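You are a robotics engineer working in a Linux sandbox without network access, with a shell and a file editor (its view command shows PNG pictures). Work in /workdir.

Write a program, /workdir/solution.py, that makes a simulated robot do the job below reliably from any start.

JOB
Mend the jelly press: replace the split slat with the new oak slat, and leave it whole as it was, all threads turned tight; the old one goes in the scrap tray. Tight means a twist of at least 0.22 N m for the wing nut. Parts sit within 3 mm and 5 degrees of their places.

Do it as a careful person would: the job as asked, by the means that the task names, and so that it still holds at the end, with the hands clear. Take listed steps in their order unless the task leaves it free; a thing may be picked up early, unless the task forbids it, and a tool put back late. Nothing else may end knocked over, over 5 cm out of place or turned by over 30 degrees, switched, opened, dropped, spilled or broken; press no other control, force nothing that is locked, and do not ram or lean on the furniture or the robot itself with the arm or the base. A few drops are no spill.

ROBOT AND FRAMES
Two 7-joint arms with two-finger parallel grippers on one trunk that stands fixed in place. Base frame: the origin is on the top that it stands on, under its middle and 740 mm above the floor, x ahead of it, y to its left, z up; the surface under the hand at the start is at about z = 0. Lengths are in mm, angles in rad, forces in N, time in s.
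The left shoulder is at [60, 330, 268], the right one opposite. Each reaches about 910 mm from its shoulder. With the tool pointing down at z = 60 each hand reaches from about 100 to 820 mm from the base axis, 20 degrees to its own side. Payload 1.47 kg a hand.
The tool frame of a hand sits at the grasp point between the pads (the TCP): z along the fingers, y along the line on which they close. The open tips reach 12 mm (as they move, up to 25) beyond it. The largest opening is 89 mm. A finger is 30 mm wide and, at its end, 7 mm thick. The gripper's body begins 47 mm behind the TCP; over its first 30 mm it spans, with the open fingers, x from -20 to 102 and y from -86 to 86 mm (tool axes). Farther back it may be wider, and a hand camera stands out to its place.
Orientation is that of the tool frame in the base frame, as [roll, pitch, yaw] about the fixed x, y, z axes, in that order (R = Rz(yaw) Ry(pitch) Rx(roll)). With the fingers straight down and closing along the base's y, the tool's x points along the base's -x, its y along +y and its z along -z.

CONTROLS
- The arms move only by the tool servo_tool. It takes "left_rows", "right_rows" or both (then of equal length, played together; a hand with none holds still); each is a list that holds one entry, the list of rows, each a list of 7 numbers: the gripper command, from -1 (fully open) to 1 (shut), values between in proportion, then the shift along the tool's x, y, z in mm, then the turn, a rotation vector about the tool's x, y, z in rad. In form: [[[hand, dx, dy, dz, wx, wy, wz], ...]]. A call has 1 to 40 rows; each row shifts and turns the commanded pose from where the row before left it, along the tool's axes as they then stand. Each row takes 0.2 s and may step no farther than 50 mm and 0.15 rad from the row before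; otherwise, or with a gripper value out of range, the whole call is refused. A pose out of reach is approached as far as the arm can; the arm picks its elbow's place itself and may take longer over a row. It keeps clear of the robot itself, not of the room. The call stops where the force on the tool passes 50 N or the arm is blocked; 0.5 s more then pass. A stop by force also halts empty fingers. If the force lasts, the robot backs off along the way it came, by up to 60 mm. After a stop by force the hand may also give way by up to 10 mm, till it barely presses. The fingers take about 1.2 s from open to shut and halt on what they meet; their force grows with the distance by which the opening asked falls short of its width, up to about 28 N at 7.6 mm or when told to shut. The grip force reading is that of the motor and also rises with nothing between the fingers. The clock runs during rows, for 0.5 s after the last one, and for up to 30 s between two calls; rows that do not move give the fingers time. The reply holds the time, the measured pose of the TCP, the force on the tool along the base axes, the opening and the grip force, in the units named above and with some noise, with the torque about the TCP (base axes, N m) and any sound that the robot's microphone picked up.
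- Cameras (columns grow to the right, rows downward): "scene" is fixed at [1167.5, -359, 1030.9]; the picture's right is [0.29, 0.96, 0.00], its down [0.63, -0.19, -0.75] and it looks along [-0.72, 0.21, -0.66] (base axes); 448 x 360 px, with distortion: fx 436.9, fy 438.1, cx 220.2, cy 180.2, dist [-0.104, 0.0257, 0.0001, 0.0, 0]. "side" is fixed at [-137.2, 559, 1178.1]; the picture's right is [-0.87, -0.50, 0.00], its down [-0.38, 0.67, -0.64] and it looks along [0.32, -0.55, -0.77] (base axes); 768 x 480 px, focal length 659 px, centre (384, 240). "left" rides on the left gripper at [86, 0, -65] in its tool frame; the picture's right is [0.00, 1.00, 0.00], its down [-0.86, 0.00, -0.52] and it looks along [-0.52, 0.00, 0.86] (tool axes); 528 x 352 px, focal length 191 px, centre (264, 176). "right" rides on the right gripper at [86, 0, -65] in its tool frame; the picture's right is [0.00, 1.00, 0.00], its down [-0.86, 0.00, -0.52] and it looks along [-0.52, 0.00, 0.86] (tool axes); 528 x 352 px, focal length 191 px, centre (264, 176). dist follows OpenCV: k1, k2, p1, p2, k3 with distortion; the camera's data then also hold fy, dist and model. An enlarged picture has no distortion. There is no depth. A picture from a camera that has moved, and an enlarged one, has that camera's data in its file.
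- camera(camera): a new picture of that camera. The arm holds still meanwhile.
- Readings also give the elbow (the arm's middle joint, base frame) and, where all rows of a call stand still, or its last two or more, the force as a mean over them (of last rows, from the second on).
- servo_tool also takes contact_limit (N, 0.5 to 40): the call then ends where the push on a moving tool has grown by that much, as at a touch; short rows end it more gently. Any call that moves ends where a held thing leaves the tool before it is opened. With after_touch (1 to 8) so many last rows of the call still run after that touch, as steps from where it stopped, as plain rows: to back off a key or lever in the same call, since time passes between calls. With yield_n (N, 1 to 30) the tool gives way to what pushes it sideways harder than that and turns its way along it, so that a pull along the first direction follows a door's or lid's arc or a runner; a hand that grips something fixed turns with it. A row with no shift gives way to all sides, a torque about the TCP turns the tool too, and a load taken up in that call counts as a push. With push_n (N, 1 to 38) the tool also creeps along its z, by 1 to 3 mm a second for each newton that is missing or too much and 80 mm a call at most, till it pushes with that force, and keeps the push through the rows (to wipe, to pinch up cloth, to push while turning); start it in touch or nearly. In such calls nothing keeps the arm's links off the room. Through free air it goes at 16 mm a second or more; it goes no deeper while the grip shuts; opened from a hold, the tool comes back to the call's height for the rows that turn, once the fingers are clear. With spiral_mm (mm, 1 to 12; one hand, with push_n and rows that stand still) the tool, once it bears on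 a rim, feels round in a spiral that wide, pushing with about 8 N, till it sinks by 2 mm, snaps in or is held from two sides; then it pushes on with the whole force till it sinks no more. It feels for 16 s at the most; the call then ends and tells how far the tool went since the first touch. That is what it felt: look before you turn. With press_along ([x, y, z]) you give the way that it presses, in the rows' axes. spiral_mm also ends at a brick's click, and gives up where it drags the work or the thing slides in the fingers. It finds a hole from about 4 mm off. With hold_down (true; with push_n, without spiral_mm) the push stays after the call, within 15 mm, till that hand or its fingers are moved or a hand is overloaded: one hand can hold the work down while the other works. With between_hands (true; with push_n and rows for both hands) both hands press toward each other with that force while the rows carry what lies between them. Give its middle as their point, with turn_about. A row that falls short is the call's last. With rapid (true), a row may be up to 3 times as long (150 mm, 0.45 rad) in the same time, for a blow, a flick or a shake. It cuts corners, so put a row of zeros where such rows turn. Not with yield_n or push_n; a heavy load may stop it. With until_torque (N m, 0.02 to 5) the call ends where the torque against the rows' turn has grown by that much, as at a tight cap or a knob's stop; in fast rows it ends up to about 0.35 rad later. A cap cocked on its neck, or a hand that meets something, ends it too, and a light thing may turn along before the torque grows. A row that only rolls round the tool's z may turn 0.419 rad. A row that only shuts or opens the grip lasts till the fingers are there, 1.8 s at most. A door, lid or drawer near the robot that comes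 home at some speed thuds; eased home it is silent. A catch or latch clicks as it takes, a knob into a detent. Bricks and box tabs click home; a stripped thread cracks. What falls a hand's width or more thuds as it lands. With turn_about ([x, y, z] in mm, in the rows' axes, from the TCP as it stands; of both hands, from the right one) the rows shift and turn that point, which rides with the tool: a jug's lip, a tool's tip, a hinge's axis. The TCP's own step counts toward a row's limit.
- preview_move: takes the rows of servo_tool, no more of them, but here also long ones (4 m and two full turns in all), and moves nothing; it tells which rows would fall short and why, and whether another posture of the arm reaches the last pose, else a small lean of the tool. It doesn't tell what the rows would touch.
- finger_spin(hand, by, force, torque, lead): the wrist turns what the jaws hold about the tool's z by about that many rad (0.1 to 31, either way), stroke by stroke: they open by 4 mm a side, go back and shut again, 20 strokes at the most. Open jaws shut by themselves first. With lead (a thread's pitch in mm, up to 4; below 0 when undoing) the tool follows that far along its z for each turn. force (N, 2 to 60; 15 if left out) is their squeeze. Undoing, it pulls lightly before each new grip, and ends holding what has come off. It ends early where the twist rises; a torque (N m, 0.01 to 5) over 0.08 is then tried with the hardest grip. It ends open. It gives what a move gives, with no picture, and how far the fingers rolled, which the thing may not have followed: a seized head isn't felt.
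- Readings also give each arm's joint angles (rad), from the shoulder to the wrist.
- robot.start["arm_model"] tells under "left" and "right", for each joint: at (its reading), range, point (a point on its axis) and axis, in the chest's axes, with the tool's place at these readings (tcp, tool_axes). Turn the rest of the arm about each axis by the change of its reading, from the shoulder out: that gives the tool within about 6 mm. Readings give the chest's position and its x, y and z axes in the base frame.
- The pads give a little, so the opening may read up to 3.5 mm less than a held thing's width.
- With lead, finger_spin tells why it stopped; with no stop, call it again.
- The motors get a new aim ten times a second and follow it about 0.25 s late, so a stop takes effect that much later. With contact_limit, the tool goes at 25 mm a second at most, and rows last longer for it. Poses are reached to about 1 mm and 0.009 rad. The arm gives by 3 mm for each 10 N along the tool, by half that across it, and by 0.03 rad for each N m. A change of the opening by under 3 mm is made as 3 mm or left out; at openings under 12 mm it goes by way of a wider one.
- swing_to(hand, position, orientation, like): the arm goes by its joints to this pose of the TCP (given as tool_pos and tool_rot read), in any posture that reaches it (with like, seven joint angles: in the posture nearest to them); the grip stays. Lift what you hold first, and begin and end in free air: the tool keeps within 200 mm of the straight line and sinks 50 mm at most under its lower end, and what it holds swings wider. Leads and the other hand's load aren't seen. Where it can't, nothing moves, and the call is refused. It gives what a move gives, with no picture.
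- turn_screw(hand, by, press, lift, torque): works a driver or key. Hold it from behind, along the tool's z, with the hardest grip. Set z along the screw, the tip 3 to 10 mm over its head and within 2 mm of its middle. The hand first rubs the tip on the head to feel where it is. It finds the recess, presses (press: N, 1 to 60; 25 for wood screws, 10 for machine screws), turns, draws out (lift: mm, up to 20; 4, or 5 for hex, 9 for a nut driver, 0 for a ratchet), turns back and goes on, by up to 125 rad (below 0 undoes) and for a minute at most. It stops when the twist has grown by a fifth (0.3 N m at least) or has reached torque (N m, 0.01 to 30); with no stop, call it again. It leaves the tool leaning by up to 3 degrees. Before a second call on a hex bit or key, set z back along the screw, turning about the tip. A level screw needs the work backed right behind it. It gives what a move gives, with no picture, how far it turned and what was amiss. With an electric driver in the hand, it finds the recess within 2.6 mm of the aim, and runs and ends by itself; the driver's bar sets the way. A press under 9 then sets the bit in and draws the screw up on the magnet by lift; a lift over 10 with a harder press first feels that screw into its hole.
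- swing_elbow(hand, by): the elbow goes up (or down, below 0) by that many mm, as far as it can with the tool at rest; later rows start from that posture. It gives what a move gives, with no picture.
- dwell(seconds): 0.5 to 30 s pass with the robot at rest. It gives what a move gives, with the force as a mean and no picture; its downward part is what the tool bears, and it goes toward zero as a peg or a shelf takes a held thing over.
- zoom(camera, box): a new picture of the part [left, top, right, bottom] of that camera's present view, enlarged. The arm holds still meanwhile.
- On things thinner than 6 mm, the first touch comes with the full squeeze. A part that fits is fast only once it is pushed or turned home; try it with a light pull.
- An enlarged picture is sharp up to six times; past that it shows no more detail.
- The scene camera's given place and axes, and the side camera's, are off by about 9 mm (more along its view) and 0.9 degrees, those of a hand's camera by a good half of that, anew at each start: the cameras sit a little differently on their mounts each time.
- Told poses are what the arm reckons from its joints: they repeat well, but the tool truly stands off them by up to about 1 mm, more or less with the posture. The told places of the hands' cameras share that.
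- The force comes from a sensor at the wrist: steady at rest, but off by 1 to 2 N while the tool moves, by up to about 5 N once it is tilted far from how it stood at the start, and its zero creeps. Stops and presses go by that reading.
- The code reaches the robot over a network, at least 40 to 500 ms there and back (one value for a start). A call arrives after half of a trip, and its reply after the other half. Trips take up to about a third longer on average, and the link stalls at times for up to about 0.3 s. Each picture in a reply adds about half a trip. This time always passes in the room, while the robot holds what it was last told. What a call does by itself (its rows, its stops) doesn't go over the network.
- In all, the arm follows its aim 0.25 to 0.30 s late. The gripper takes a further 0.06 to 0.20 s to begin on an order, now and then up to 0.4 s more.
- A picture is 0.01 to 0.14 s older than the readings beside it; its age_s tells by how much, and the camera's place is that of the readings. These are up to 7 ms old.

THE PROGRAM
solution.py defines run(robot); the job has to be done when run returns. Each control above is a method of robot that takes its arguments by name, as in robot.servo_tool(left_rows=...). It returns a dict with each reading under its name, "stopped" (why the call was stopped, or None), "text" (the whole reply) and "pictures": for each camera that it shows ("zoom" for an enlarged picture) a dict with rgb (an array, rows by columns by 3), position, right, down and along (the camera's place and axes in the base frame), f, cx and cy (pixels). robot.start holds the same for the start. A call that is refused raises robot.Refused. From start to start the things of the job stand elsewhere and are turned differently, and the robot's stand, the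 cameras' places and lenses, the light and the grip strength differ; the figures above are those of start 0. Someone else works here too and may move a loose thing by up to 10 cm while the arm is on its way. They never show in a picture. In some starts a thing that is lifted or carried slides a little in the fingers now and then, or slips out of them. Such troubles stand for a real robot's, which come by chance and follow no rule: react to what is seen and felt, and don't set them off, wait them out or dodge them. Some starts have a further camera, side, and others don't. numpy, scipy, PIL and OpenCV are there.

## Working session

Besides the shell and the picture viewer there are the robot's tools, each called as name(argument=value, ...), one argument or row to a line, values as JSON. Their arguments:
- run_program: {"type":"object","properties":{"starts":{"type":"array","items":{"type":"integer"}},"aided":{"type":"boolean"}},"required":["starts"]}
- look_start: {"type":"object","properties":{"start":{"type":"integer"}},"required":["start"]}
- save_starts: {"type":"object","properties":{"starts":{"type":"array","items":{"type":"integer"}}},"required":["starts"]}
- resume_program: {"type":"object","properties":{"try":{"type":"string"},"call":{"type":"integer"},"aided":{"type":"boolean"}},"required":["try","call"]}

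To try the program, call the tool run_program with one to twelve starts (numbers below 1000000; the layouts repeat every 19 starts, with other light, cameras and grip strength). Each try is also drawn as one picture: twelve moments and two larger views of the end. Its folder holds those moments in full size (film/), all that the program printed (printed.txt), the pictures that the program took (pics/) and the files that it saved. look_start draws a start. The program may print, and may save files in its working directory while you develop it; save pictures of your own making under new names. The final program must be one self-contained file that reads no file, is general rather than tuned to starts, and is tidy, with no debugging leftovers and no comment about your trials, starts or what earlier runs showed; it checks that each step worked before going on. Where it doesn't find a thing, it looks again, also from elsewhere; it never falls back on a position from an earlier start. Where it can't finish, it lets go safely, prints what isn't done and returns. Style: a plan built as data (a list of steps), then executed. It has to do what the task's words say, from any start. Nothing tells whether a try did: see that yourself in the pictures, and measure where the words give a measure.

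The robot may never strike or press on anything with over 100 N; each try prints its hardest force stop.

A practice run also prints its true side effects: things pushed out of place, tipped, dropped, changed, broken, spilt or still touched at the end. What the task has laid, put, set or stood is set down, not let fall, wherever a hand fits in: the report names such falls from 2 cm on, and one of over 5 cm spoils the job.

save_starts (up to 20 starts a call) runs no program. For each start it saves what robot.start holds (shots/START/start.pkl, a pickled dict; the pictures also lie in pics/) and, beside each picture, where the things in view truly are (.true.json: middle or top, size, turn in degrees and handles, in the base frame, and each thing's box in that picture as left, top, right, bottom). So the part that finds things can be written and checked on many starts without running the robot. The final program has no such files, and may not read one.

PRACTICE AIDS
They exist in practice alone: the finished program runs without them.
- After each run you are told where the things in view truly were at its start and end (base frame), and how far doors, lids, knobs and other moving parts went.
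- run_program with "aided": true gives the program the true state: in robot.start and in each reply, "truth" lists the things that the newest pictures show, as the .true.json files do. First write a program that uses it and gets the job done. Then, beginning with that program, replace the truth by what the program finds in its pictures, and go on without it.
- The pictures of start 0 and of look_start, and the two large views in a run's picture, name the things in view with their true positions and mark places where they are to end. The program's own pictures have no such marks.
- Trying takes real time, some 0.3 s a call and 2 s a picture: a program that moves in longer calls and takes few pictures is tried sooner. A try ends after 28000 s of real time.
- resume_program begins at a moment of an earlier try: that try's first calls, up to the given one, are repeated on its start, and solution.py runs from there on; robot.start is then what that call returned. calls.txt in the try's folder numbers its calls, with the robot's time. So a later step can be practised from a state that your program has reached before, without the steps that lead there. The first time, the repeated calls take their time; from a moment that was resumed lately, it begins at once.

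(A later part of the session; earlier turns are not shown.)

```bash
cd /workdir; cat lay.py; python lay.py; cat shots/0/pics/*right*.true.json | head -150
```

```text
import json,pickle,glob,numpy as np
for s in range(19):
    d=pickle.load(open(f'shots/{s}/start.pkl','rb'))
    th={}
    for f in glob.glob(f'shots/{s}/pics/*.true.json'):
        for t in json.load(open(f))['things']:
            if 'centre' not in t: print('??',t); continue
            th[(t['name'],tuple(t['centre']))]=t
    th=list(th.values())
    b=[t for t in th if t['name']=='jelly press base'][0]
    print(s,list(d['pictures']),'L',d['left_tool_pos'],'R',d['right_tool_pos'])
    print('   base',b['centre'],b['size'],b['yaw'],b['foot_top_z'])
    n=0
    for t in th:
        r=np.array(t['centre'][:2])-b['centre'][:2]
        if t['name']=='oak slat' and np.hypot(*r)<60: n+=1; continue
        if t is b or t['name'] in('cage hoop','filling collar','press yoke'): continue
        print('     ',t['name'],t['centre'],t['size'],t['yaw'],t['tilt'],t['foot_top_z'],'r=%.1f a=%.0f'%(np.hypot(*r),(np.degrees(np.arctan2(r[1],r[0]))-b['yaw'])%360))
    print('    n',n)
0 ['scene', 'right', 'left', 'side'] L [339.1, 196.1, 479.7] R [378.9, -97.9, 438.4]
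   base [295.0, 53.0, 109.0] [210.0, 144.0, 193.0] -115.0 [12.0, 205.0]
      oak slat [253.0, -267.0, 52.0] [22.0, 8.0, 80.0] -89.0 0 [12.0, 92.0] r=322.7 a=18
      wing nut [332.0, 131.0, 202.0] [38.0, 18.0, 22.0] -115.0 0 [191.0, 213.0] r=86.3 a=180
      wing nut [257.0, -26.0, 202.0] [38.0, 18.0, 22.0] -115.0 0 [191.0, 213.0] r=87.7 a=359
      split slat [253.0, 72.0, 68.0] [22.0, 8.0, 80.0] -115.0 0 [28.0, 108.0] r=46.1 a=271
    n 8
1 ['scene', 'right', 'left', 'side'] L [318.8, 34.2, 369.1] R [274.1, -279.3, 497.9]
   base [375.0, -82.0, 109.0] [210.0, 144.0, 193.0] -113.0 [12.0, 205.0]
      oak slat [311.0, -332.0, 52.0] [22.0, 8.0, 80.0] -89.0 0 [12.0, 92.0] r=258.1 a=9
      wing nut [410.0, -2.0, 202.0] [38.0, 18.0, 22.0] -113.0 0 [191.0, 213.0] r=87.3 a=179
      wing nut [341.0, -162.0, 202.0] [38.0, 18.0, 22.0] -113.0 0 [191.0, 213.0] r=86.9 a=360
    n 9
2 ['scene', 'right', 'left', 'side'] L [371.2, 124.8, 427.0] R [344.6, -185.8, 391.9]
   base [289.0, -9.0, 109.0] [210.0, 144.0, 193.0] -111.0 [12.0, 205.0]
      oak slat [196.0, -220.0, 52.0] [22.0, 8.0, 80.0] -94.0 0 [12.0, 92.0] r=230.6 a=357
      wing nut [321.0, 72.0, 202.0] [38.0, 18.0, 22.0] -111.0 0 [191.0, 213.0] r=87.1 a=179
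      wing nut [257.0, -90.0, 202.0] [38.0, 18.0, 22.0] -111.0 0 [191.0, 213.0] r=87.1 a=359
      split slat [246.0, 8.0, 68.0] [22.0, 8.0, 80.0] -111.0 0 [28.0, 108.0] r=46.2 a=269
    n 8
3 ['scene', 'right', 'left', 'side'] L [386.6, 255.0, 481.9] R [381.5, -90.8, 467.3]
   base [278.0, 91.0, 109.0] [210.0, 144.0, 193.0] -72.0 [12.0, 205.0]
      oak slat [207.0, -158.0, 52.0] [22.0, 8.0, 80.0] -90.0 0 [12.0, 92.0] r=258.9 a=326
      wing nut [252.0, 174.0, 202.0] [38.0, 18.0, 22.0] -72.0 0 [191.0, 213.0] r=87.0 a=179
      wing nut [304.0, 8.0, 202.0] [38.0, 18.0, 22.0] -72.0 0 [191.0, 213.0] r=87.0 a=359
      split slat [234.0, 77.0, 68.0] [22.0, 8.0, 80.0] -72.0 0 [28.0, 108.0] r=46.2 a=270
    n 8
?? {'name': 'scrap tray inside', 'top': [374.0, -330.0, 16.0], 'size': [92.0, 112.0], 'yaw': -95.0}
?? {'name': 'scrap tray inside', 'top': [374.0, -330.0, 16.0], 'size': [92.0, 112.0], 'yaw': -95.0}
?? {'name': 'scrap tray inside', 'top': [374.0, -330.0, 16.0], 'size': [92.0, 112.0], 'yaw': -95.0}
?? {'name': 'scrap tray inside', 'top': [374.0, -330.0, 16.0], 'size': [92.0, 112.0], 'yaw': -95.0}
4 ['scene', 'right', 'left', 'side'] L [369.9, 129.9, 419.7] R [360.4, -153.4, 448.7]
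   base [354.0, 58.0, 109.0] [210.0, 144.0, 193.0] -129.0 [12.0, 205.0]
      oak slat [268.0, -259.0, 52.0] [22.0, 8.0, 80.0] -95.0 0 [12.0, 92.0] r=328.5 a=24
      wing nut [409.0, 125.0, 202.0] [38.0, 18.0, 22.0] -129.0 0 [191.0, 213.0] r=86.7 a=180
      wing nut [299.0, -9.0, 202.0] [38.0, 18.0, 22.0] -129.0 0 [191.0, 213.0] r=86.7 a=360
      split slat [318.0, 87.0, 68.0] [22.0, 8.0, 80.0] -129.0 0 [28.0, 108.0] r=46.2 a=270
    n 7
5 ['scene', 'right', 'left', 'side'] L [319.3, 227.0, 481.3] R [388.5, -50.3, 462.0]
   base [336.0, 99.0, 109.0] [210.0, 144.0, 193.0] -90.0 [12.0, 205.0]
      oak slat [312.0, -170.0, 52.0] [22.0, 8.0, 80.0] -86.0 0 [12.0, 92.0] r=270.1 a=355
      wing nut [335.0, 186.0, 202.0] [38.0, 18.0, 22.0] -90.0 0 [191.0, 213.0] r=87.0 a=181
      wing nut [336.0, 12.0, 202.0] [38.0, 18.0, 22.0] -90.0 0 [191.0, 213.0] r=87.0 a=0
      split slat [290.0, 99.0, 68.0] [22.0, 8.0, 80.0] -90.0 0 [28.0, 108.0] r=46.0 a=270
    n 8
?? {'name': 'scrap tray inside', 'top': [317.0, -297.0, 16.0], 'size': [92.0, 112.0], 'yaw': -90.0}
?? {'name': 'scrap tray inside', 'top': [317.0, -297.0, 16.0], 'size': [92.0, 112.0], 'yaw': -90.0}
?? {'name': 'scrap tray inside', 'top': [317.0, -297.0, 16.0], 'size': [92.0, 112.0], 'yaw': -90.0}
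?? {'name': 'scrap tray inside', 'top': [317.0, -297.0, 16.0], 'size': [92.0, 112.0], 'yaw': -90.0}
6 ['scene', 'right', 'left', 'side'] L [319.7, 19.0, 467.2] R [283.7, -270.2, 498.0]
   base [237.0, -73.0, 109.0] [210.0, 144.0, 193.0] -87.0 [12.0, 205.0]
      oak slat [205.0, -235.0, 52.0] [22.0, 8.0, 80.0] -90.0 0 [12.0, 92.0] r=165.1 a=346
      wing nut [233.0, 14.0, 202.0] [38.0, 18.0, 22.0] -87.0 0 [191.0, 213.0] r=87.1 a=180
      wing nut [241.0, -159.0, 202.0] [38.0, 18.0, 22.0] -87.0 0 [191.0, 213.0] r=86.1 a=360
      split slat [191.0, -75.0, 68.0] [22.0, 8.0, 80.0] -87.0 0 [28.0, 108.0] r=46.0 a=269
    n 7
7 ['scene', 'right', 'left', 'side'] L [336.2, 200.4, 398.1] R [374.8, -112.6, 465.0]
   base [371.0, 90.0, 109.0] [210.0, 144.0, 193.0] -77.0 [12.0, 205.0]
      oak slat [274.0, -224.0, 52.0] [22.0, 8.0, 80.0] -96.0 0 [12.0, 92.0] r=328.6 a=330
      wing nut [352.0, 175.0, 202.0] [38.0, 18.0, 22.0] -77.0 0 [191.0, 213.0] r=87.1 a=180
      wing nut [391.0, 6.0, 202.0] [38.0, 18.0, 22.0] -77.0 0 [191.0, 213.0] r=86.3 a=0
    n 9
8 ['scene', 'right', 'left', 'side'] L [309.3, 240.7, 471.9] R [318.9, -31.5, 494.5]
   base [289.0, 125.0, 109.0] [210.0, 144.0, 193.0] -119.0 [12.0, 205.0]
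      oak slat [202.0, -123.0, 52.0] [22.0, 8.0, 80.0] -99.0 0 [12.0, 92.0] r=262.8 a=10
      wing nut [331.0, 202.0, 202.0] [38.0, 18.0, 22.0] -119.0 0 [191.0, 213.0] r=87.7 a=180
      wing nut [247.0, 49.0, 202.0] [38.0, 18.0, 22.0] -119.0 0 [191.0, 213.0] r=86.8 a=0
      split slat [249.0, 147.0, 68.0] [22.0, 8.0, 80.0] -119.0 0 [28.0, 108.0] r=45.7 a=270
    n 8
9 ['scene', 'right', 'left', 'side'] L [322.5, 222.6, 450.5] R [455.6, -81.0, 411.0]
   base [294.0, 107.0, 109.0] [210.0, 144.0, 193.0] -113.0 [12.0, 205.0]
      oak slat [251.0, -208.0, 52.0] [22.0, 8.0, 80.0] -85.0 0 [12.0, 92.0] r=317.9 a=15
      wing nut [328.0, 187.0, 202.0] [38.0, 18.0, 22.0] -113.0 0 [191.0, 213.0] r=86.9 a=180
      wing nut [261.0, 27.0, 202.0] [38.0, 18.0, 22.0] -113.0 0 [191.0, 213.0] r=86.5 a=1
      split slat [252.0, 125.0, 68.0] [22.0, 8.0, 80.0] -113.0 0 [28.0, 108.0] r=45.7 a=270
    n 8
10 ['scene', 'right', 'left', 'side'] L [320.7, -2.6, 488.3] R [384.2, -420.1, 428.2]
   base [228.0, -81.0, 109.0] [210.0, 144.0, 193.0] -65.0 [12.0, 205.0]
      oak slat [222.0, -375.0, 52.0] [22.0, 8.0, 80.0] -87.0 0 [12.0, 92.0] r=294.1 a=334
      wing nut [192.0, -2.0, 202.0] [38.0, 18.0, 22.0] -65.0 0 [191.0, 213.0] r=86.8 a=179
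      wing nut [264.0, -160.0, 202.0] [38.0, 18.0, 22.0] -65.0 0 [191.0, 213.0] r=86.8 a=359
    n 9
?? {'name': 'scrap tray inside', 'top': [422.0, -233.0, 16.0], 'size': [92.0, 112.0], 'yaw': -90.0}
?? {'name': 'scrap tray inside', 'top': [422.0, -233.0, 16.0], 'size': [92.0, 112.0], 'yaw': -90.0}
?? {'name': 'scrap tray inside', 'top': [422.0, -233.0, 16.0], 'size': [92.0, 112.0], 'yaw': -90.0}
?? {'name': 'scrap tray inside', 'top': [422.0, -233.0, 16.0], 'size': [92.0, 112.0], 'yaw': -90.0}
11 ['scene', 'right', 'left', 'side'] L [372.8, 120.2, 411.1] R [328.7, -211.5, 485.8]
   base [349.0, -18.0, 109.0] [210.0, 144.0, 193.0] -72.0 [12.0, 205.0]
      oak slat [310.0, -172.0, 52.0] [22.0, 8.0, 80.0] -90.0 0 [12.0, 92.0] r=158.9 a=328
      wing nut [322.0, 65.0, 202.0] [38.0, 18.0, 22.0] -72.0 0 [191.0, 213.0] r=87.3 a=180
      wing nut [375.0, -101.0, 202.0] [38.0, 18.0, 22.0] -72.0 0 [191.0, 213.0] r=87.0 a=359
      split slat [305.0, -32.0, 68.0] [22.0, 8.0, 80.0] -72.0 0 [28.0, 108.0] r=46.2 a=270
      press board [369.0, 29.0, 14.0] [650.0, 250.0, 28.0] -90.0 0 [0.0, 28.0] r=51.1 a=139
    n 6
12 ['scene', 'right', 'left', 'side'] L [379.3, 97.5, 405.3] R [335.4, -201.6, 471.0]
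   base [275.0, 24.0, 109.0] [210.0, 144.0, 193.0] -76.0 [12.0, 205.0]
      oak slat [271.0, -263.0, 52.0] [22.0, 8.0, 80.0] -85.0 0 [12.0, 92.0] r=287.0 a=345
      wing nut [254.0, 108.0, 202.0] [38.0, 18.0, 22.0] -76.0 0 [191.0, 213.0] r=86.6 a=180
      wing nut [296.0, -60.0, 202.0] [38.0, 18.0, 22.0] -76.0 0 [191.0, 213.0] r=86.6 a=0
    n 9
13 ['scene', 'right', 'left', 'side'] L [386.0, 256.5, 473.6] R [384.8, -72.1, 466.1]
   base [316.0, 100.0, 109.0] [210.0, 144.0, 193.0] -94.0 [12.0, 205.0]
      oak slat [274.0, -272.0, 52.0] [22.0, 8.0, 80.0] -93.0 0 [12.0, 92.0] r=374.4 a=358
      wing nut [322.0, 187.0, 202.0] [38.0, 18.0, 22.0] -94.0 0 [191.0, 213.0] r=87.2 a=180
      wing nut [310.0, 13.0, 202.0] [38.0, 18.0, 22.0] -94.0 0 [191.0, 213.0] r=87.2 a=0
      split slat [270.0, 103.0, 68.0] [22.0, 8.0, 80.0] -94.0 0 [28.0, 108.0] r=46.1 a=270
    n 8
?? {'name': 'scrap tray inside', 'top': [379.0, -145.0, 16.0], 'size': [92.0, 112.0], 'yaw': 85.0}
?? {'name': 'scrap tray inside', 'top': [379.0, -145.0, 16.0], 'size': [92.0, 112.0], 'yaw': 85.0}
?? {'name': 'scrap tray inside', 'top': [379.0, -145.0, 16.0], 'size': [92.0, 112.0], 'yaw': 85.0}
?? {'name': 'scrap tray inside', 'top': [379.0, -145.0, 16.0], 'size': [92.0, 112.0], 'yaw': 85.0}
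14 ['scene', 'right', 'left', 'side'] L [366.1, 139.7, 468.7] R [377.6, -103.4, 493.3]
   base [306.0, 51.0, 109.0] [210.0, 144.0, 193.0] -82.0 [12.0, 205.0]
      oak slat [273.0, -217.0, 52.0] [22.0, 8.0, 80.0] -88.0 0 [12.0, 92.0] r=270.0 a=345
      wing nut [293.0, 137.0, 202.0] [38.0, 18.0, 22.0] -82.0 0 [191.0, 213.0] r=87.0 a=181
      wing nut [319.0, -36.0, 202.0] [38.0, 18.0, 22.0] -82.0 0 [191.0, 213.0] r=88.0 a=0
      split slat [260.0, 44.0, 68.0] [22.0, 8.0, 80.0] -82.0 0 [28.0, 108.0] r=46.5 a=271
    n 6
15 ['scene', 'right', 'left', 'side'] L [352.5, 171.3, 490.2] R [375.0, -113.8, 437.9]
   base [318.0, 62.0, 109.0] [210.0, 144.0, 193.0] -143.0 [12.0, 205.0]
      oak slat [244.0, -305.0, 52.0] [22.0, 8.0, 80.0] -91.0 0 [12.0, 92.0] r=374.4 a=42
      wing nut [387.0, 114.0, 202.0] [38.0, 18.0, 22.0] -143.0 0 [191.0, 213.0] r=86.4 a=180
      wing nut [248.0, 10.0, 202.0] [38.0, 18.0, 22.0] -143.0 0 [191.0, 213.0] r=87.2 a=360
      split slat [290.0, 99.0, 68.0] [22.0, 8.0, 80.0] -143.0 0 [28.0, 108.0] r=46.4 a=270
    n 8
16 ['scene', 'right', 'left', 'side'] L [319.3, 31.9, 368.6] R [261.4, -291.2, 487.1]
   base [391.0, -127.0, 109.0] [210.0, 144.0, 193.0] -101.0 [12.0, 205.0]
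      oak slat [328.0, -351.0, 52.0] [22.0, 8.0, 80.0] -90.0 0 [12.0, 92.0] r=232.7 a=355
      wing nut [408.0, -41.0, 202.0] [38.0, 18.0, 22.0] -101.0 0 [191.0, 213.0] r=87.7 a=180
      wing nut [374.0, -212.0, 202.0] [38.0, 18.0, 22.0] -101.0 0 [191.0, 213.0] r=86.7 a=360
    n 9
17 ['scene', 'right', 'left', 'side'] L [328.0, 213.8, 487.5] R [380.6, -89.2, 416.2]
   base [299.0, 126.0, 109.0] [210.0, 144.0, 193.0] -114.0 [12.0, 205.0]
      oak slat [204.0, -156.0, 52.0] [22.0, 8.0, 80.0] -93.0 0 [12.0, 92.0] r=297.6 a=5
      wing nut [334.0, 206.0, 202.0] [38.0, 18.0, 22.0] -114.0 0 [191.0, 213.0] r=87.3 a=180
      wing nut [264.0, 47.0, 202.0] [38.0, 18.0, 22.0] -114.0 0 [191.0, 213.0] r=86.4 a=0
      split slat [257.0, 145.0, 68.0] [22.0, 8.0, 80.0] -114.0 0 [28.0, 108.0] r=46.1 a=270
    n 8
?? {'name': 'scrap tray inside', 'top': [410.0, -127.0, 16.0], 'size': [92.0, 112.0], 'yaw': -87.0}
?? {'name': 'scrap tray inside', 'top': [410.0, -127.0, 16.0], 'size': [92.0, 112.0], 'yaw': -87.0}
?? {'name': 'scrap tray inside', 'top': [410.0, -127.0, 16.0], 'size': [92.0, 112.0], 'yaw': -87.0}
?? {'name': 'scrap tray inside', 'top': [410.0, -127.0, 16.0], 'size': [92.0, 112.0], 'yaw': -87.0}
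18 ['scene', 'right', 'left', 'side'] L [338.8, 197.6, 482.1] R [370.6, -127.0, 473.4]
   base [350.0, 89.0, 109.0] [210.0, 144.0, 193.0] -111.0 [12.0, 205.0]
      oak slat [296.0, -70.0, 52.0] [22.0, 8.0, 80.0] -87.0 0 [12.0, 92.0] r=167.9 a=2
      wing nut [382.0, 170.0, 202.0] [38.0, 18.0, 22.0] -111.0 0 [191.0, 213.0] r=87.1 a=179
      wing nut [318.0, 8.0, 202.0] [38.0, 18.0, 22.0] -111.0 0 [191.0, 213.0] r=87.1 a=359
      split slat [307.0, 106.0, 68.0] [22.0, 8.0, 80.0] -111.0 0 [28.0, 108.0] r=46.2 a=269
    n 7
{"time_s": 0.0, "things": [{"name": "jelly press base", "centre": [295.0, 53.0, 109.0], "size": [210.0, 144.0, 193.0], "yaw": -115.0, "tilt": 0, "foot_top_z": [12.0, 205.0], "box": [283, 9, 421, 106]}, {"name": "oak slat", "centre": [253.0, -267.0, 52.0], "size": [22.0, 8.0, 80.0], "yaw": -89.0, "tilt": 0, "foot_top_z": [12.0, 92.0], "box": [160, 32, 186, 41]}, {"name": "oak slat", "centre": [249.0, 44.0, 68.0], "size": [22.0, 8.0, 80.0], "yaw": -79.0, "tilt": 0, "foot_top_z": [28.0, 108.0]}, {"name": "oak slat", "centre": [289.0, 7.0, 68.0], "size": [22.0, 8.0, 80.0], "yaw": -7.0, "tilt": 0, "foot_top_z": [28.0, 108.0]}, {"name": "oak slat", "centre": [317.0, 12.0, 68.0], "size": [22.0, 8.0, 80.0], "yaw": 29.0, "tilt": 0, "foot_top_z": [28.0, 108.0]}, {"name": "oak slat", "centre": [336.0, 33.0, 68.0], "size": [22.0, 8.0, 80.0], "yaw": 65.0, "tilt": 0, "foot_top_z": [28.0, 108.0]}, {"name": "oak slat", "centre": [340.0, 61.0, 68.0], "size": [22.0, 8.0, 80.0], "yaw": 101.0, "tilt": 0, "foot_top_z": [28.0, 108.0]}, {"name": "oak slat", "centre": [326.0, 86.0, 68.0], "size": [22.0, 8.0, 80.0], "yaw": 137.0, "tilt": 0, "foot_top_z": [28.0, 108.0]}, {"name": "oak slat", "centre": [301.0, 98.0, 68.0], "size": [22.0, 8.0, 80.0], "yaw": 173.0, "tilt": 0, "foot_top_z":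 [28.0, 108.0]}, {"name": "oak slat", "centre": [273.0, 93.0, 68.0], "size": [22.0, 8.0, 80.0], "yaw": -151.0, "tilt": 0, "foot_top_z": [28.0, 108.0]}, {"name": "cage hoop", "centre": [295.0, 53.0, 104.0], "size": [114.0, 114.0, 17.0], "yaw": -115.0, "tilt": 0, "foot_top_z": [96.0, 113.0], "box": [313, 22, 361, 97]}, {"name": "filling collar", "centre": [295.0, 53.0, 123.0], "size": [104.0, 101.0, 35.0], "yaw": -115.0, "tilt": 0, "foot_top_z": [106.0, 141.0], "box": [322, 23, 387, 97]}, {"name": "press yoke", "centre": [295.0, 53.0, 183.0], "size": [200.0, 80.0, 116.0], "yaw": -115.0, "tilt": 0, "foot_top_z": [125.0, 241.0], "box": [301, 12, 426, 104]}, {"name": "wing nut", "centre": [332.0, 131.0, 202.0], "size": [38.0, 18.0, 22.0], "yaw": -115.0, "tilt": 0, "foot_top_z": [191.0, 213.0], "box": [406, 84, 433, 101]}, {"name": "wing nut", "centre": [257.0, -26.0, 202.0], "size": [38.0, 18.0, 22.0], "yaw": -115.0, "tilt": 0, "foot_top_z": [191.0, 213.0], "box": [305, 17, 334, 38]}, {"name": "split slat", "centre": [253.0, 72.0, 68.0], "size": [22.0, 8.0, 80.0], "yaw": -115.0, "tilt": 0, "foot_top_z": [28.0, 108.0]}]}
```

```bash
cd /workdir; ls runs/008_start0/pics runs/009_start0/pics runs/012_start0/pics runs/007_start0/pics runs/010_start0/pics | grep png | tr '\n' ' '; cat dev/mont.py; cat dev/ex11.py; cat runs/012_start0/pics/$(ls runs/012_start0/pics | grep zoom | grep json | head -1)
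```

```text
000_left.png 000_right.png 000_scene.png 000_side.png 114_zoom.png 117_zoom.png 124_zoom.png 250_zoom.png 252_zoom.png 259_zoom.png 261_side.png 267_zoom.png 270_zoom.png 271_zoom.png 274_side.png 279_side.png 283_zoom.png 286_zoom.png 299_zoom.png 301_zoom.png 302_side.png 305_zoom.png 306_side.png 309_side.png 312_zoom.png 313_zoom.png 315_zoom.png 322_side.png 325_zoom.png 327_zoom.png 300_zoom.png 302_zoom.png 303_side.png 306_zoom.png 307_side.png 313_side.png 326_zoom.png 328_zoom.png 329_side.png 331_zoom.png 332_side.png 335_side.png 338_zoom.png 341_zoom.png 349_side.png 352_zoom.png 355_zoom.png 362_zoom.png 364_zoom.png 366_side.png 368_zoom.png 370_side.png 371_zoom.png 374_zoom.png 376_zoom.png 378_zoom.png 380_zoom.png 381_zoom.png 382_zoom.png 386_zoom.png 388_zoom.png 389_side.png 392_zoom.png 393_side.png 403_zoom.png 406_zoom.png 409_side.png 412_zoom.png 423_zoom.png 425_zoom.png 427_side.png 448_side.png 451_side.png 471_side.png 474_side.png 491_side.png 492_zoom.png 494_zoom.png 496_side.png 518_side.png 520_zoom.png 000_left.png 000_right.png 000_scene.png 000_side.png 003_right.png 006_zoom.png 007_zoom.png 008_zoom.png 009_zoom.png 011_zoom.png 012_zoom.png 014_zoom.png 015_zoom.png 017_zoom.png 018_zoom.png 019_zoom.png 020_zoom.png 023_zoom.png 024_zoom.png 025_zoom.png 026_zoom.png 029_zoom.png 030_zoom.png 031_zoom.png 032_zoom.png 034_zoom.png 035_zoom.png 037_zoom.png 038_zoom.png 044_zoom.png 045_zoom.png 046_zoom.png 048_zoom.png import sys,glob
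from PIL import Image, ImageDraw
def mont(files,out,nx=3,scale=1.0,rot=False):
    ims=[Image.open(f).convert('RGB') for f in files]
    w=int(max(i.width for i in ims)*scale);h=int(max(i.height for i in ims)*scale)
    nx=min(nx,len(ims)); ny=(len(ims)+nx-1)//nx
    M=Image.new('RGB',(w*nx,h*ny))
    for i,(im,f) in enumerate(zip(ims,files)):
        im=im.resize((int(im.width*scale),int(im.height*scale)),Image.LANCZOS)
        if rot: im=im.rotate(180)
        ImageDraw.Draw(im).text((3,3),f.split('/')[-1],fill=(255,255,0))
        M.paste(im,((i%nx)*w,(i//nx)*h))
    M.save(out)
if __name__=='__main__':
    out,nx,scale,rot=sys.argv[1:5]
    mont(sys.argv[5:],out,int(nx),float(scale),rot=='1')
C=np.array([295.1,52.4,0]); YAW=rad(-115.2); U=Rz(YAW)@[1,0,0]; V=Rz(YAW)@[0,1,0]
def look(a,P,yaw,half,h,back,pitch=0.,extra=()):
    R=down(yaw,pitch); f=Rz(yaw)@[1,0,0]
    cam=np.array(P)+Z*h-f*back
    a.go(cam-R@CAM,yaw,pitch); a.zoom_at(P,half)
    for Q,hh in extra: a.zoom_at(Q,hh)
def run(robot):
    l=Arm(robot,'left'); a=Arm(robot,'right')
    l.go([250,480,450],0)
    a.go([330,-50,420],0); robot.camera(camera='right')
    ex=[(C+U*87+Z*200,22),(C-U*87+Z*200,22),(C+Z*225,30)]
    for yw,back,hh in [(90,60,230),(45,100,200),(0,60,260),(-60,100,200),(-90,40,230),(-150,100,220)]:
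        look(a,C+Z*150,YAW+rad(yw),100,hh,back,extra=ex)
    a.go(C+Z*380,YAW+rad(-60)); a.go(C+Z*380,YAW+rad(90))
    a.go([230,-110,380],0); a.go([220,-130,260],rad(20),.6,tag="side"); a.zoom_at(C+Z*120,120); a.zoom_at(C+Z*200,40); a.zoom_at(C+Z*50,50); a.zoom_at(C+U*87+Z*200,22)
{"position": [240.1, 78.8, 380.8], "right": [0.4248, 0.9053, 0.0019], "down": [0.7723, -0.3635, 0.5209], "along": [0.4723, -0.2198, -0.8536], "f": 400.9, "cx": 264.0, "cy": 297.5, "age_s": 0.017}
```

View /workdir/start0/pics/000_side.png

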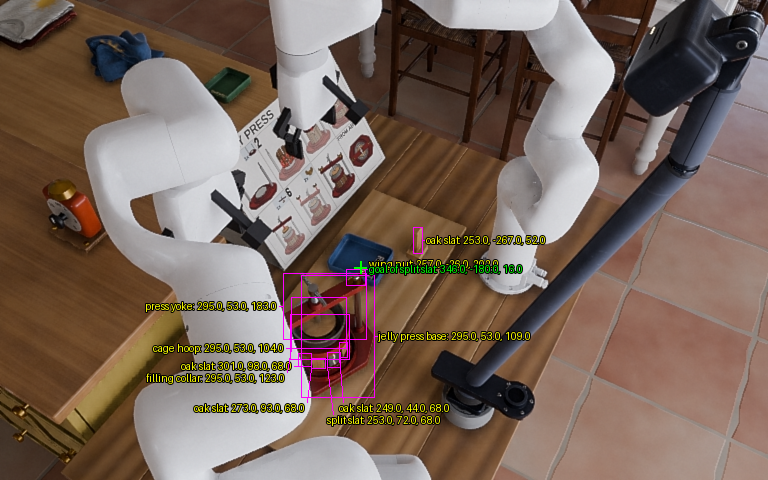

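```bash
cd /workdir; python dev/mont.py pics/a.png 3 1 0 runs/012_start0/pics/{003_right,006_zoom,011_zoom,017_zoom,023_zoom,029_zoom,034_zoom,044_zoom,046_zoom}.png; python dev/mont.py pics/b.png 3 1 0 runs/012_start0/pics/{007,008,009,012,014,018,019,020,024}_zoom.png
```

```text
(no output)
```

View /workdir/pics/a.png

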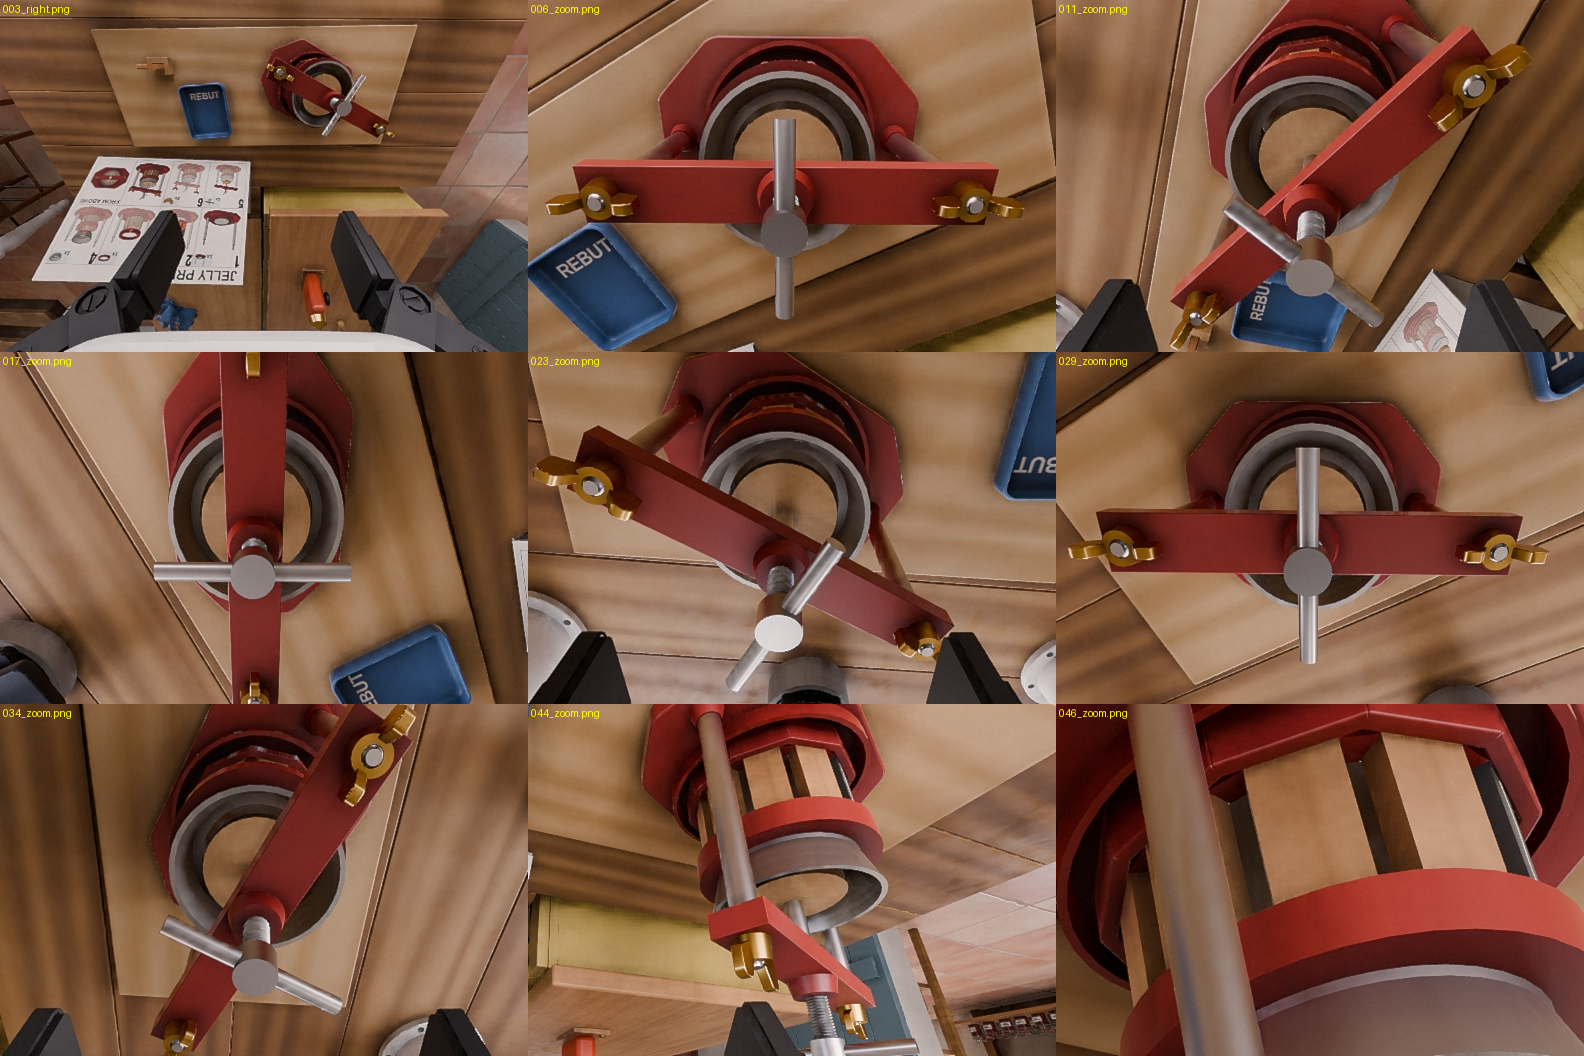

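View /workdir/pics/b.png

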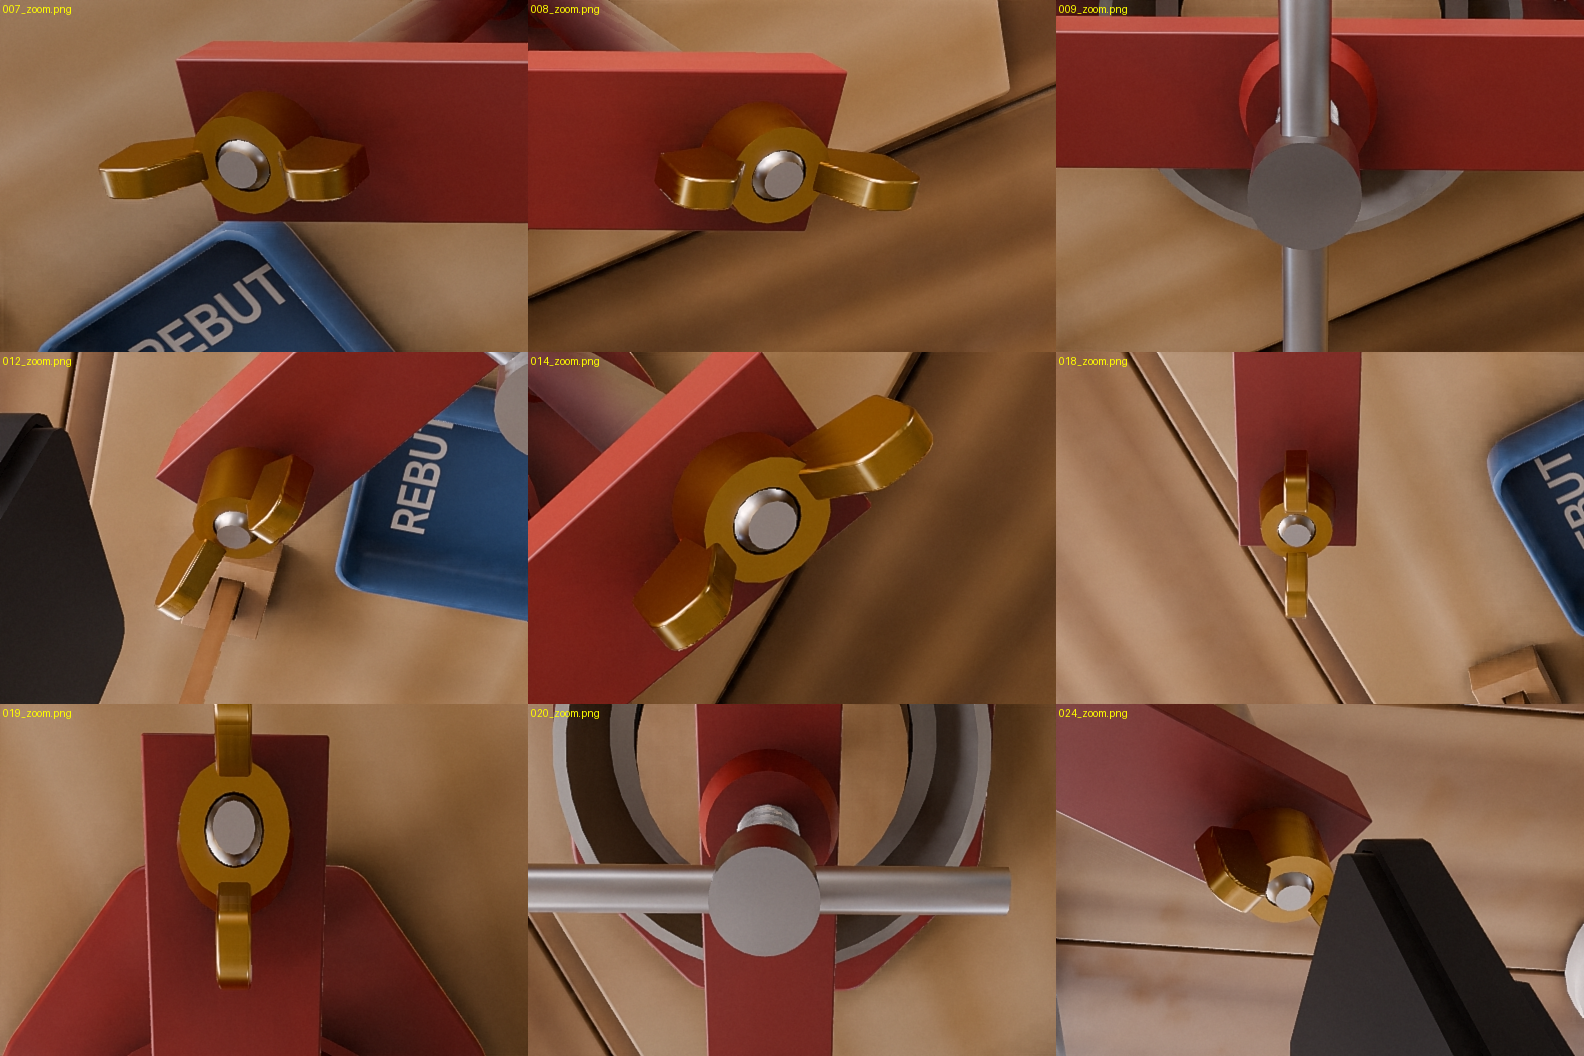

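```bash
cd /workdir; for r in 007 008 009 010; do echo $r; ls runs/${r}_start0/pics | grep zoom.png | tr '\n' ' '; echo; done; python dev/mont.py pics/a.png 3 1 0 runs/008_start0/pics/*zoom.png;  python dev/mont.py pics/b.png 3 1 0 runs/009_start0/pics/*zoom.png
```

```text
007
114_zoom.png 117_zoom.png 124_zoom.png 250_zoom.png 252_zoom.png 259_zoom.png 267_zoom.png 270_zoom.png 271_zoom.png 283_zoom.png 286_zoom.png 
008
299_zoom.png 301_zoom.png 305_zoom.png 312_zoom.png 313_zoom.png 315_zoom.png 325_zoom.png 327_zoom.png 
009
300_zoom.png 302_zoom.png 306_zoom.png 326_zoom.png 328_zoom.png 331_zoom.png 338_zoom.png 341_zoom.png 352_zoom.png 355_zoom.png 362_zoom.png 364_zoom.png 368_zoom.png 371_zoom.png 374_zoom.png 376_zoom.png 378_zoom.png 380_zoom.png 381_zoom.png 
010
382_zoom.png 386_zoom.png 388_zoom.png 392_zoom.png 403_zoom.png 406_zoom.png 412_zoom.png 423_zoom.png 425_zoom.png 492_zoom.png 494_zoom.png 520_zoom.png 
```

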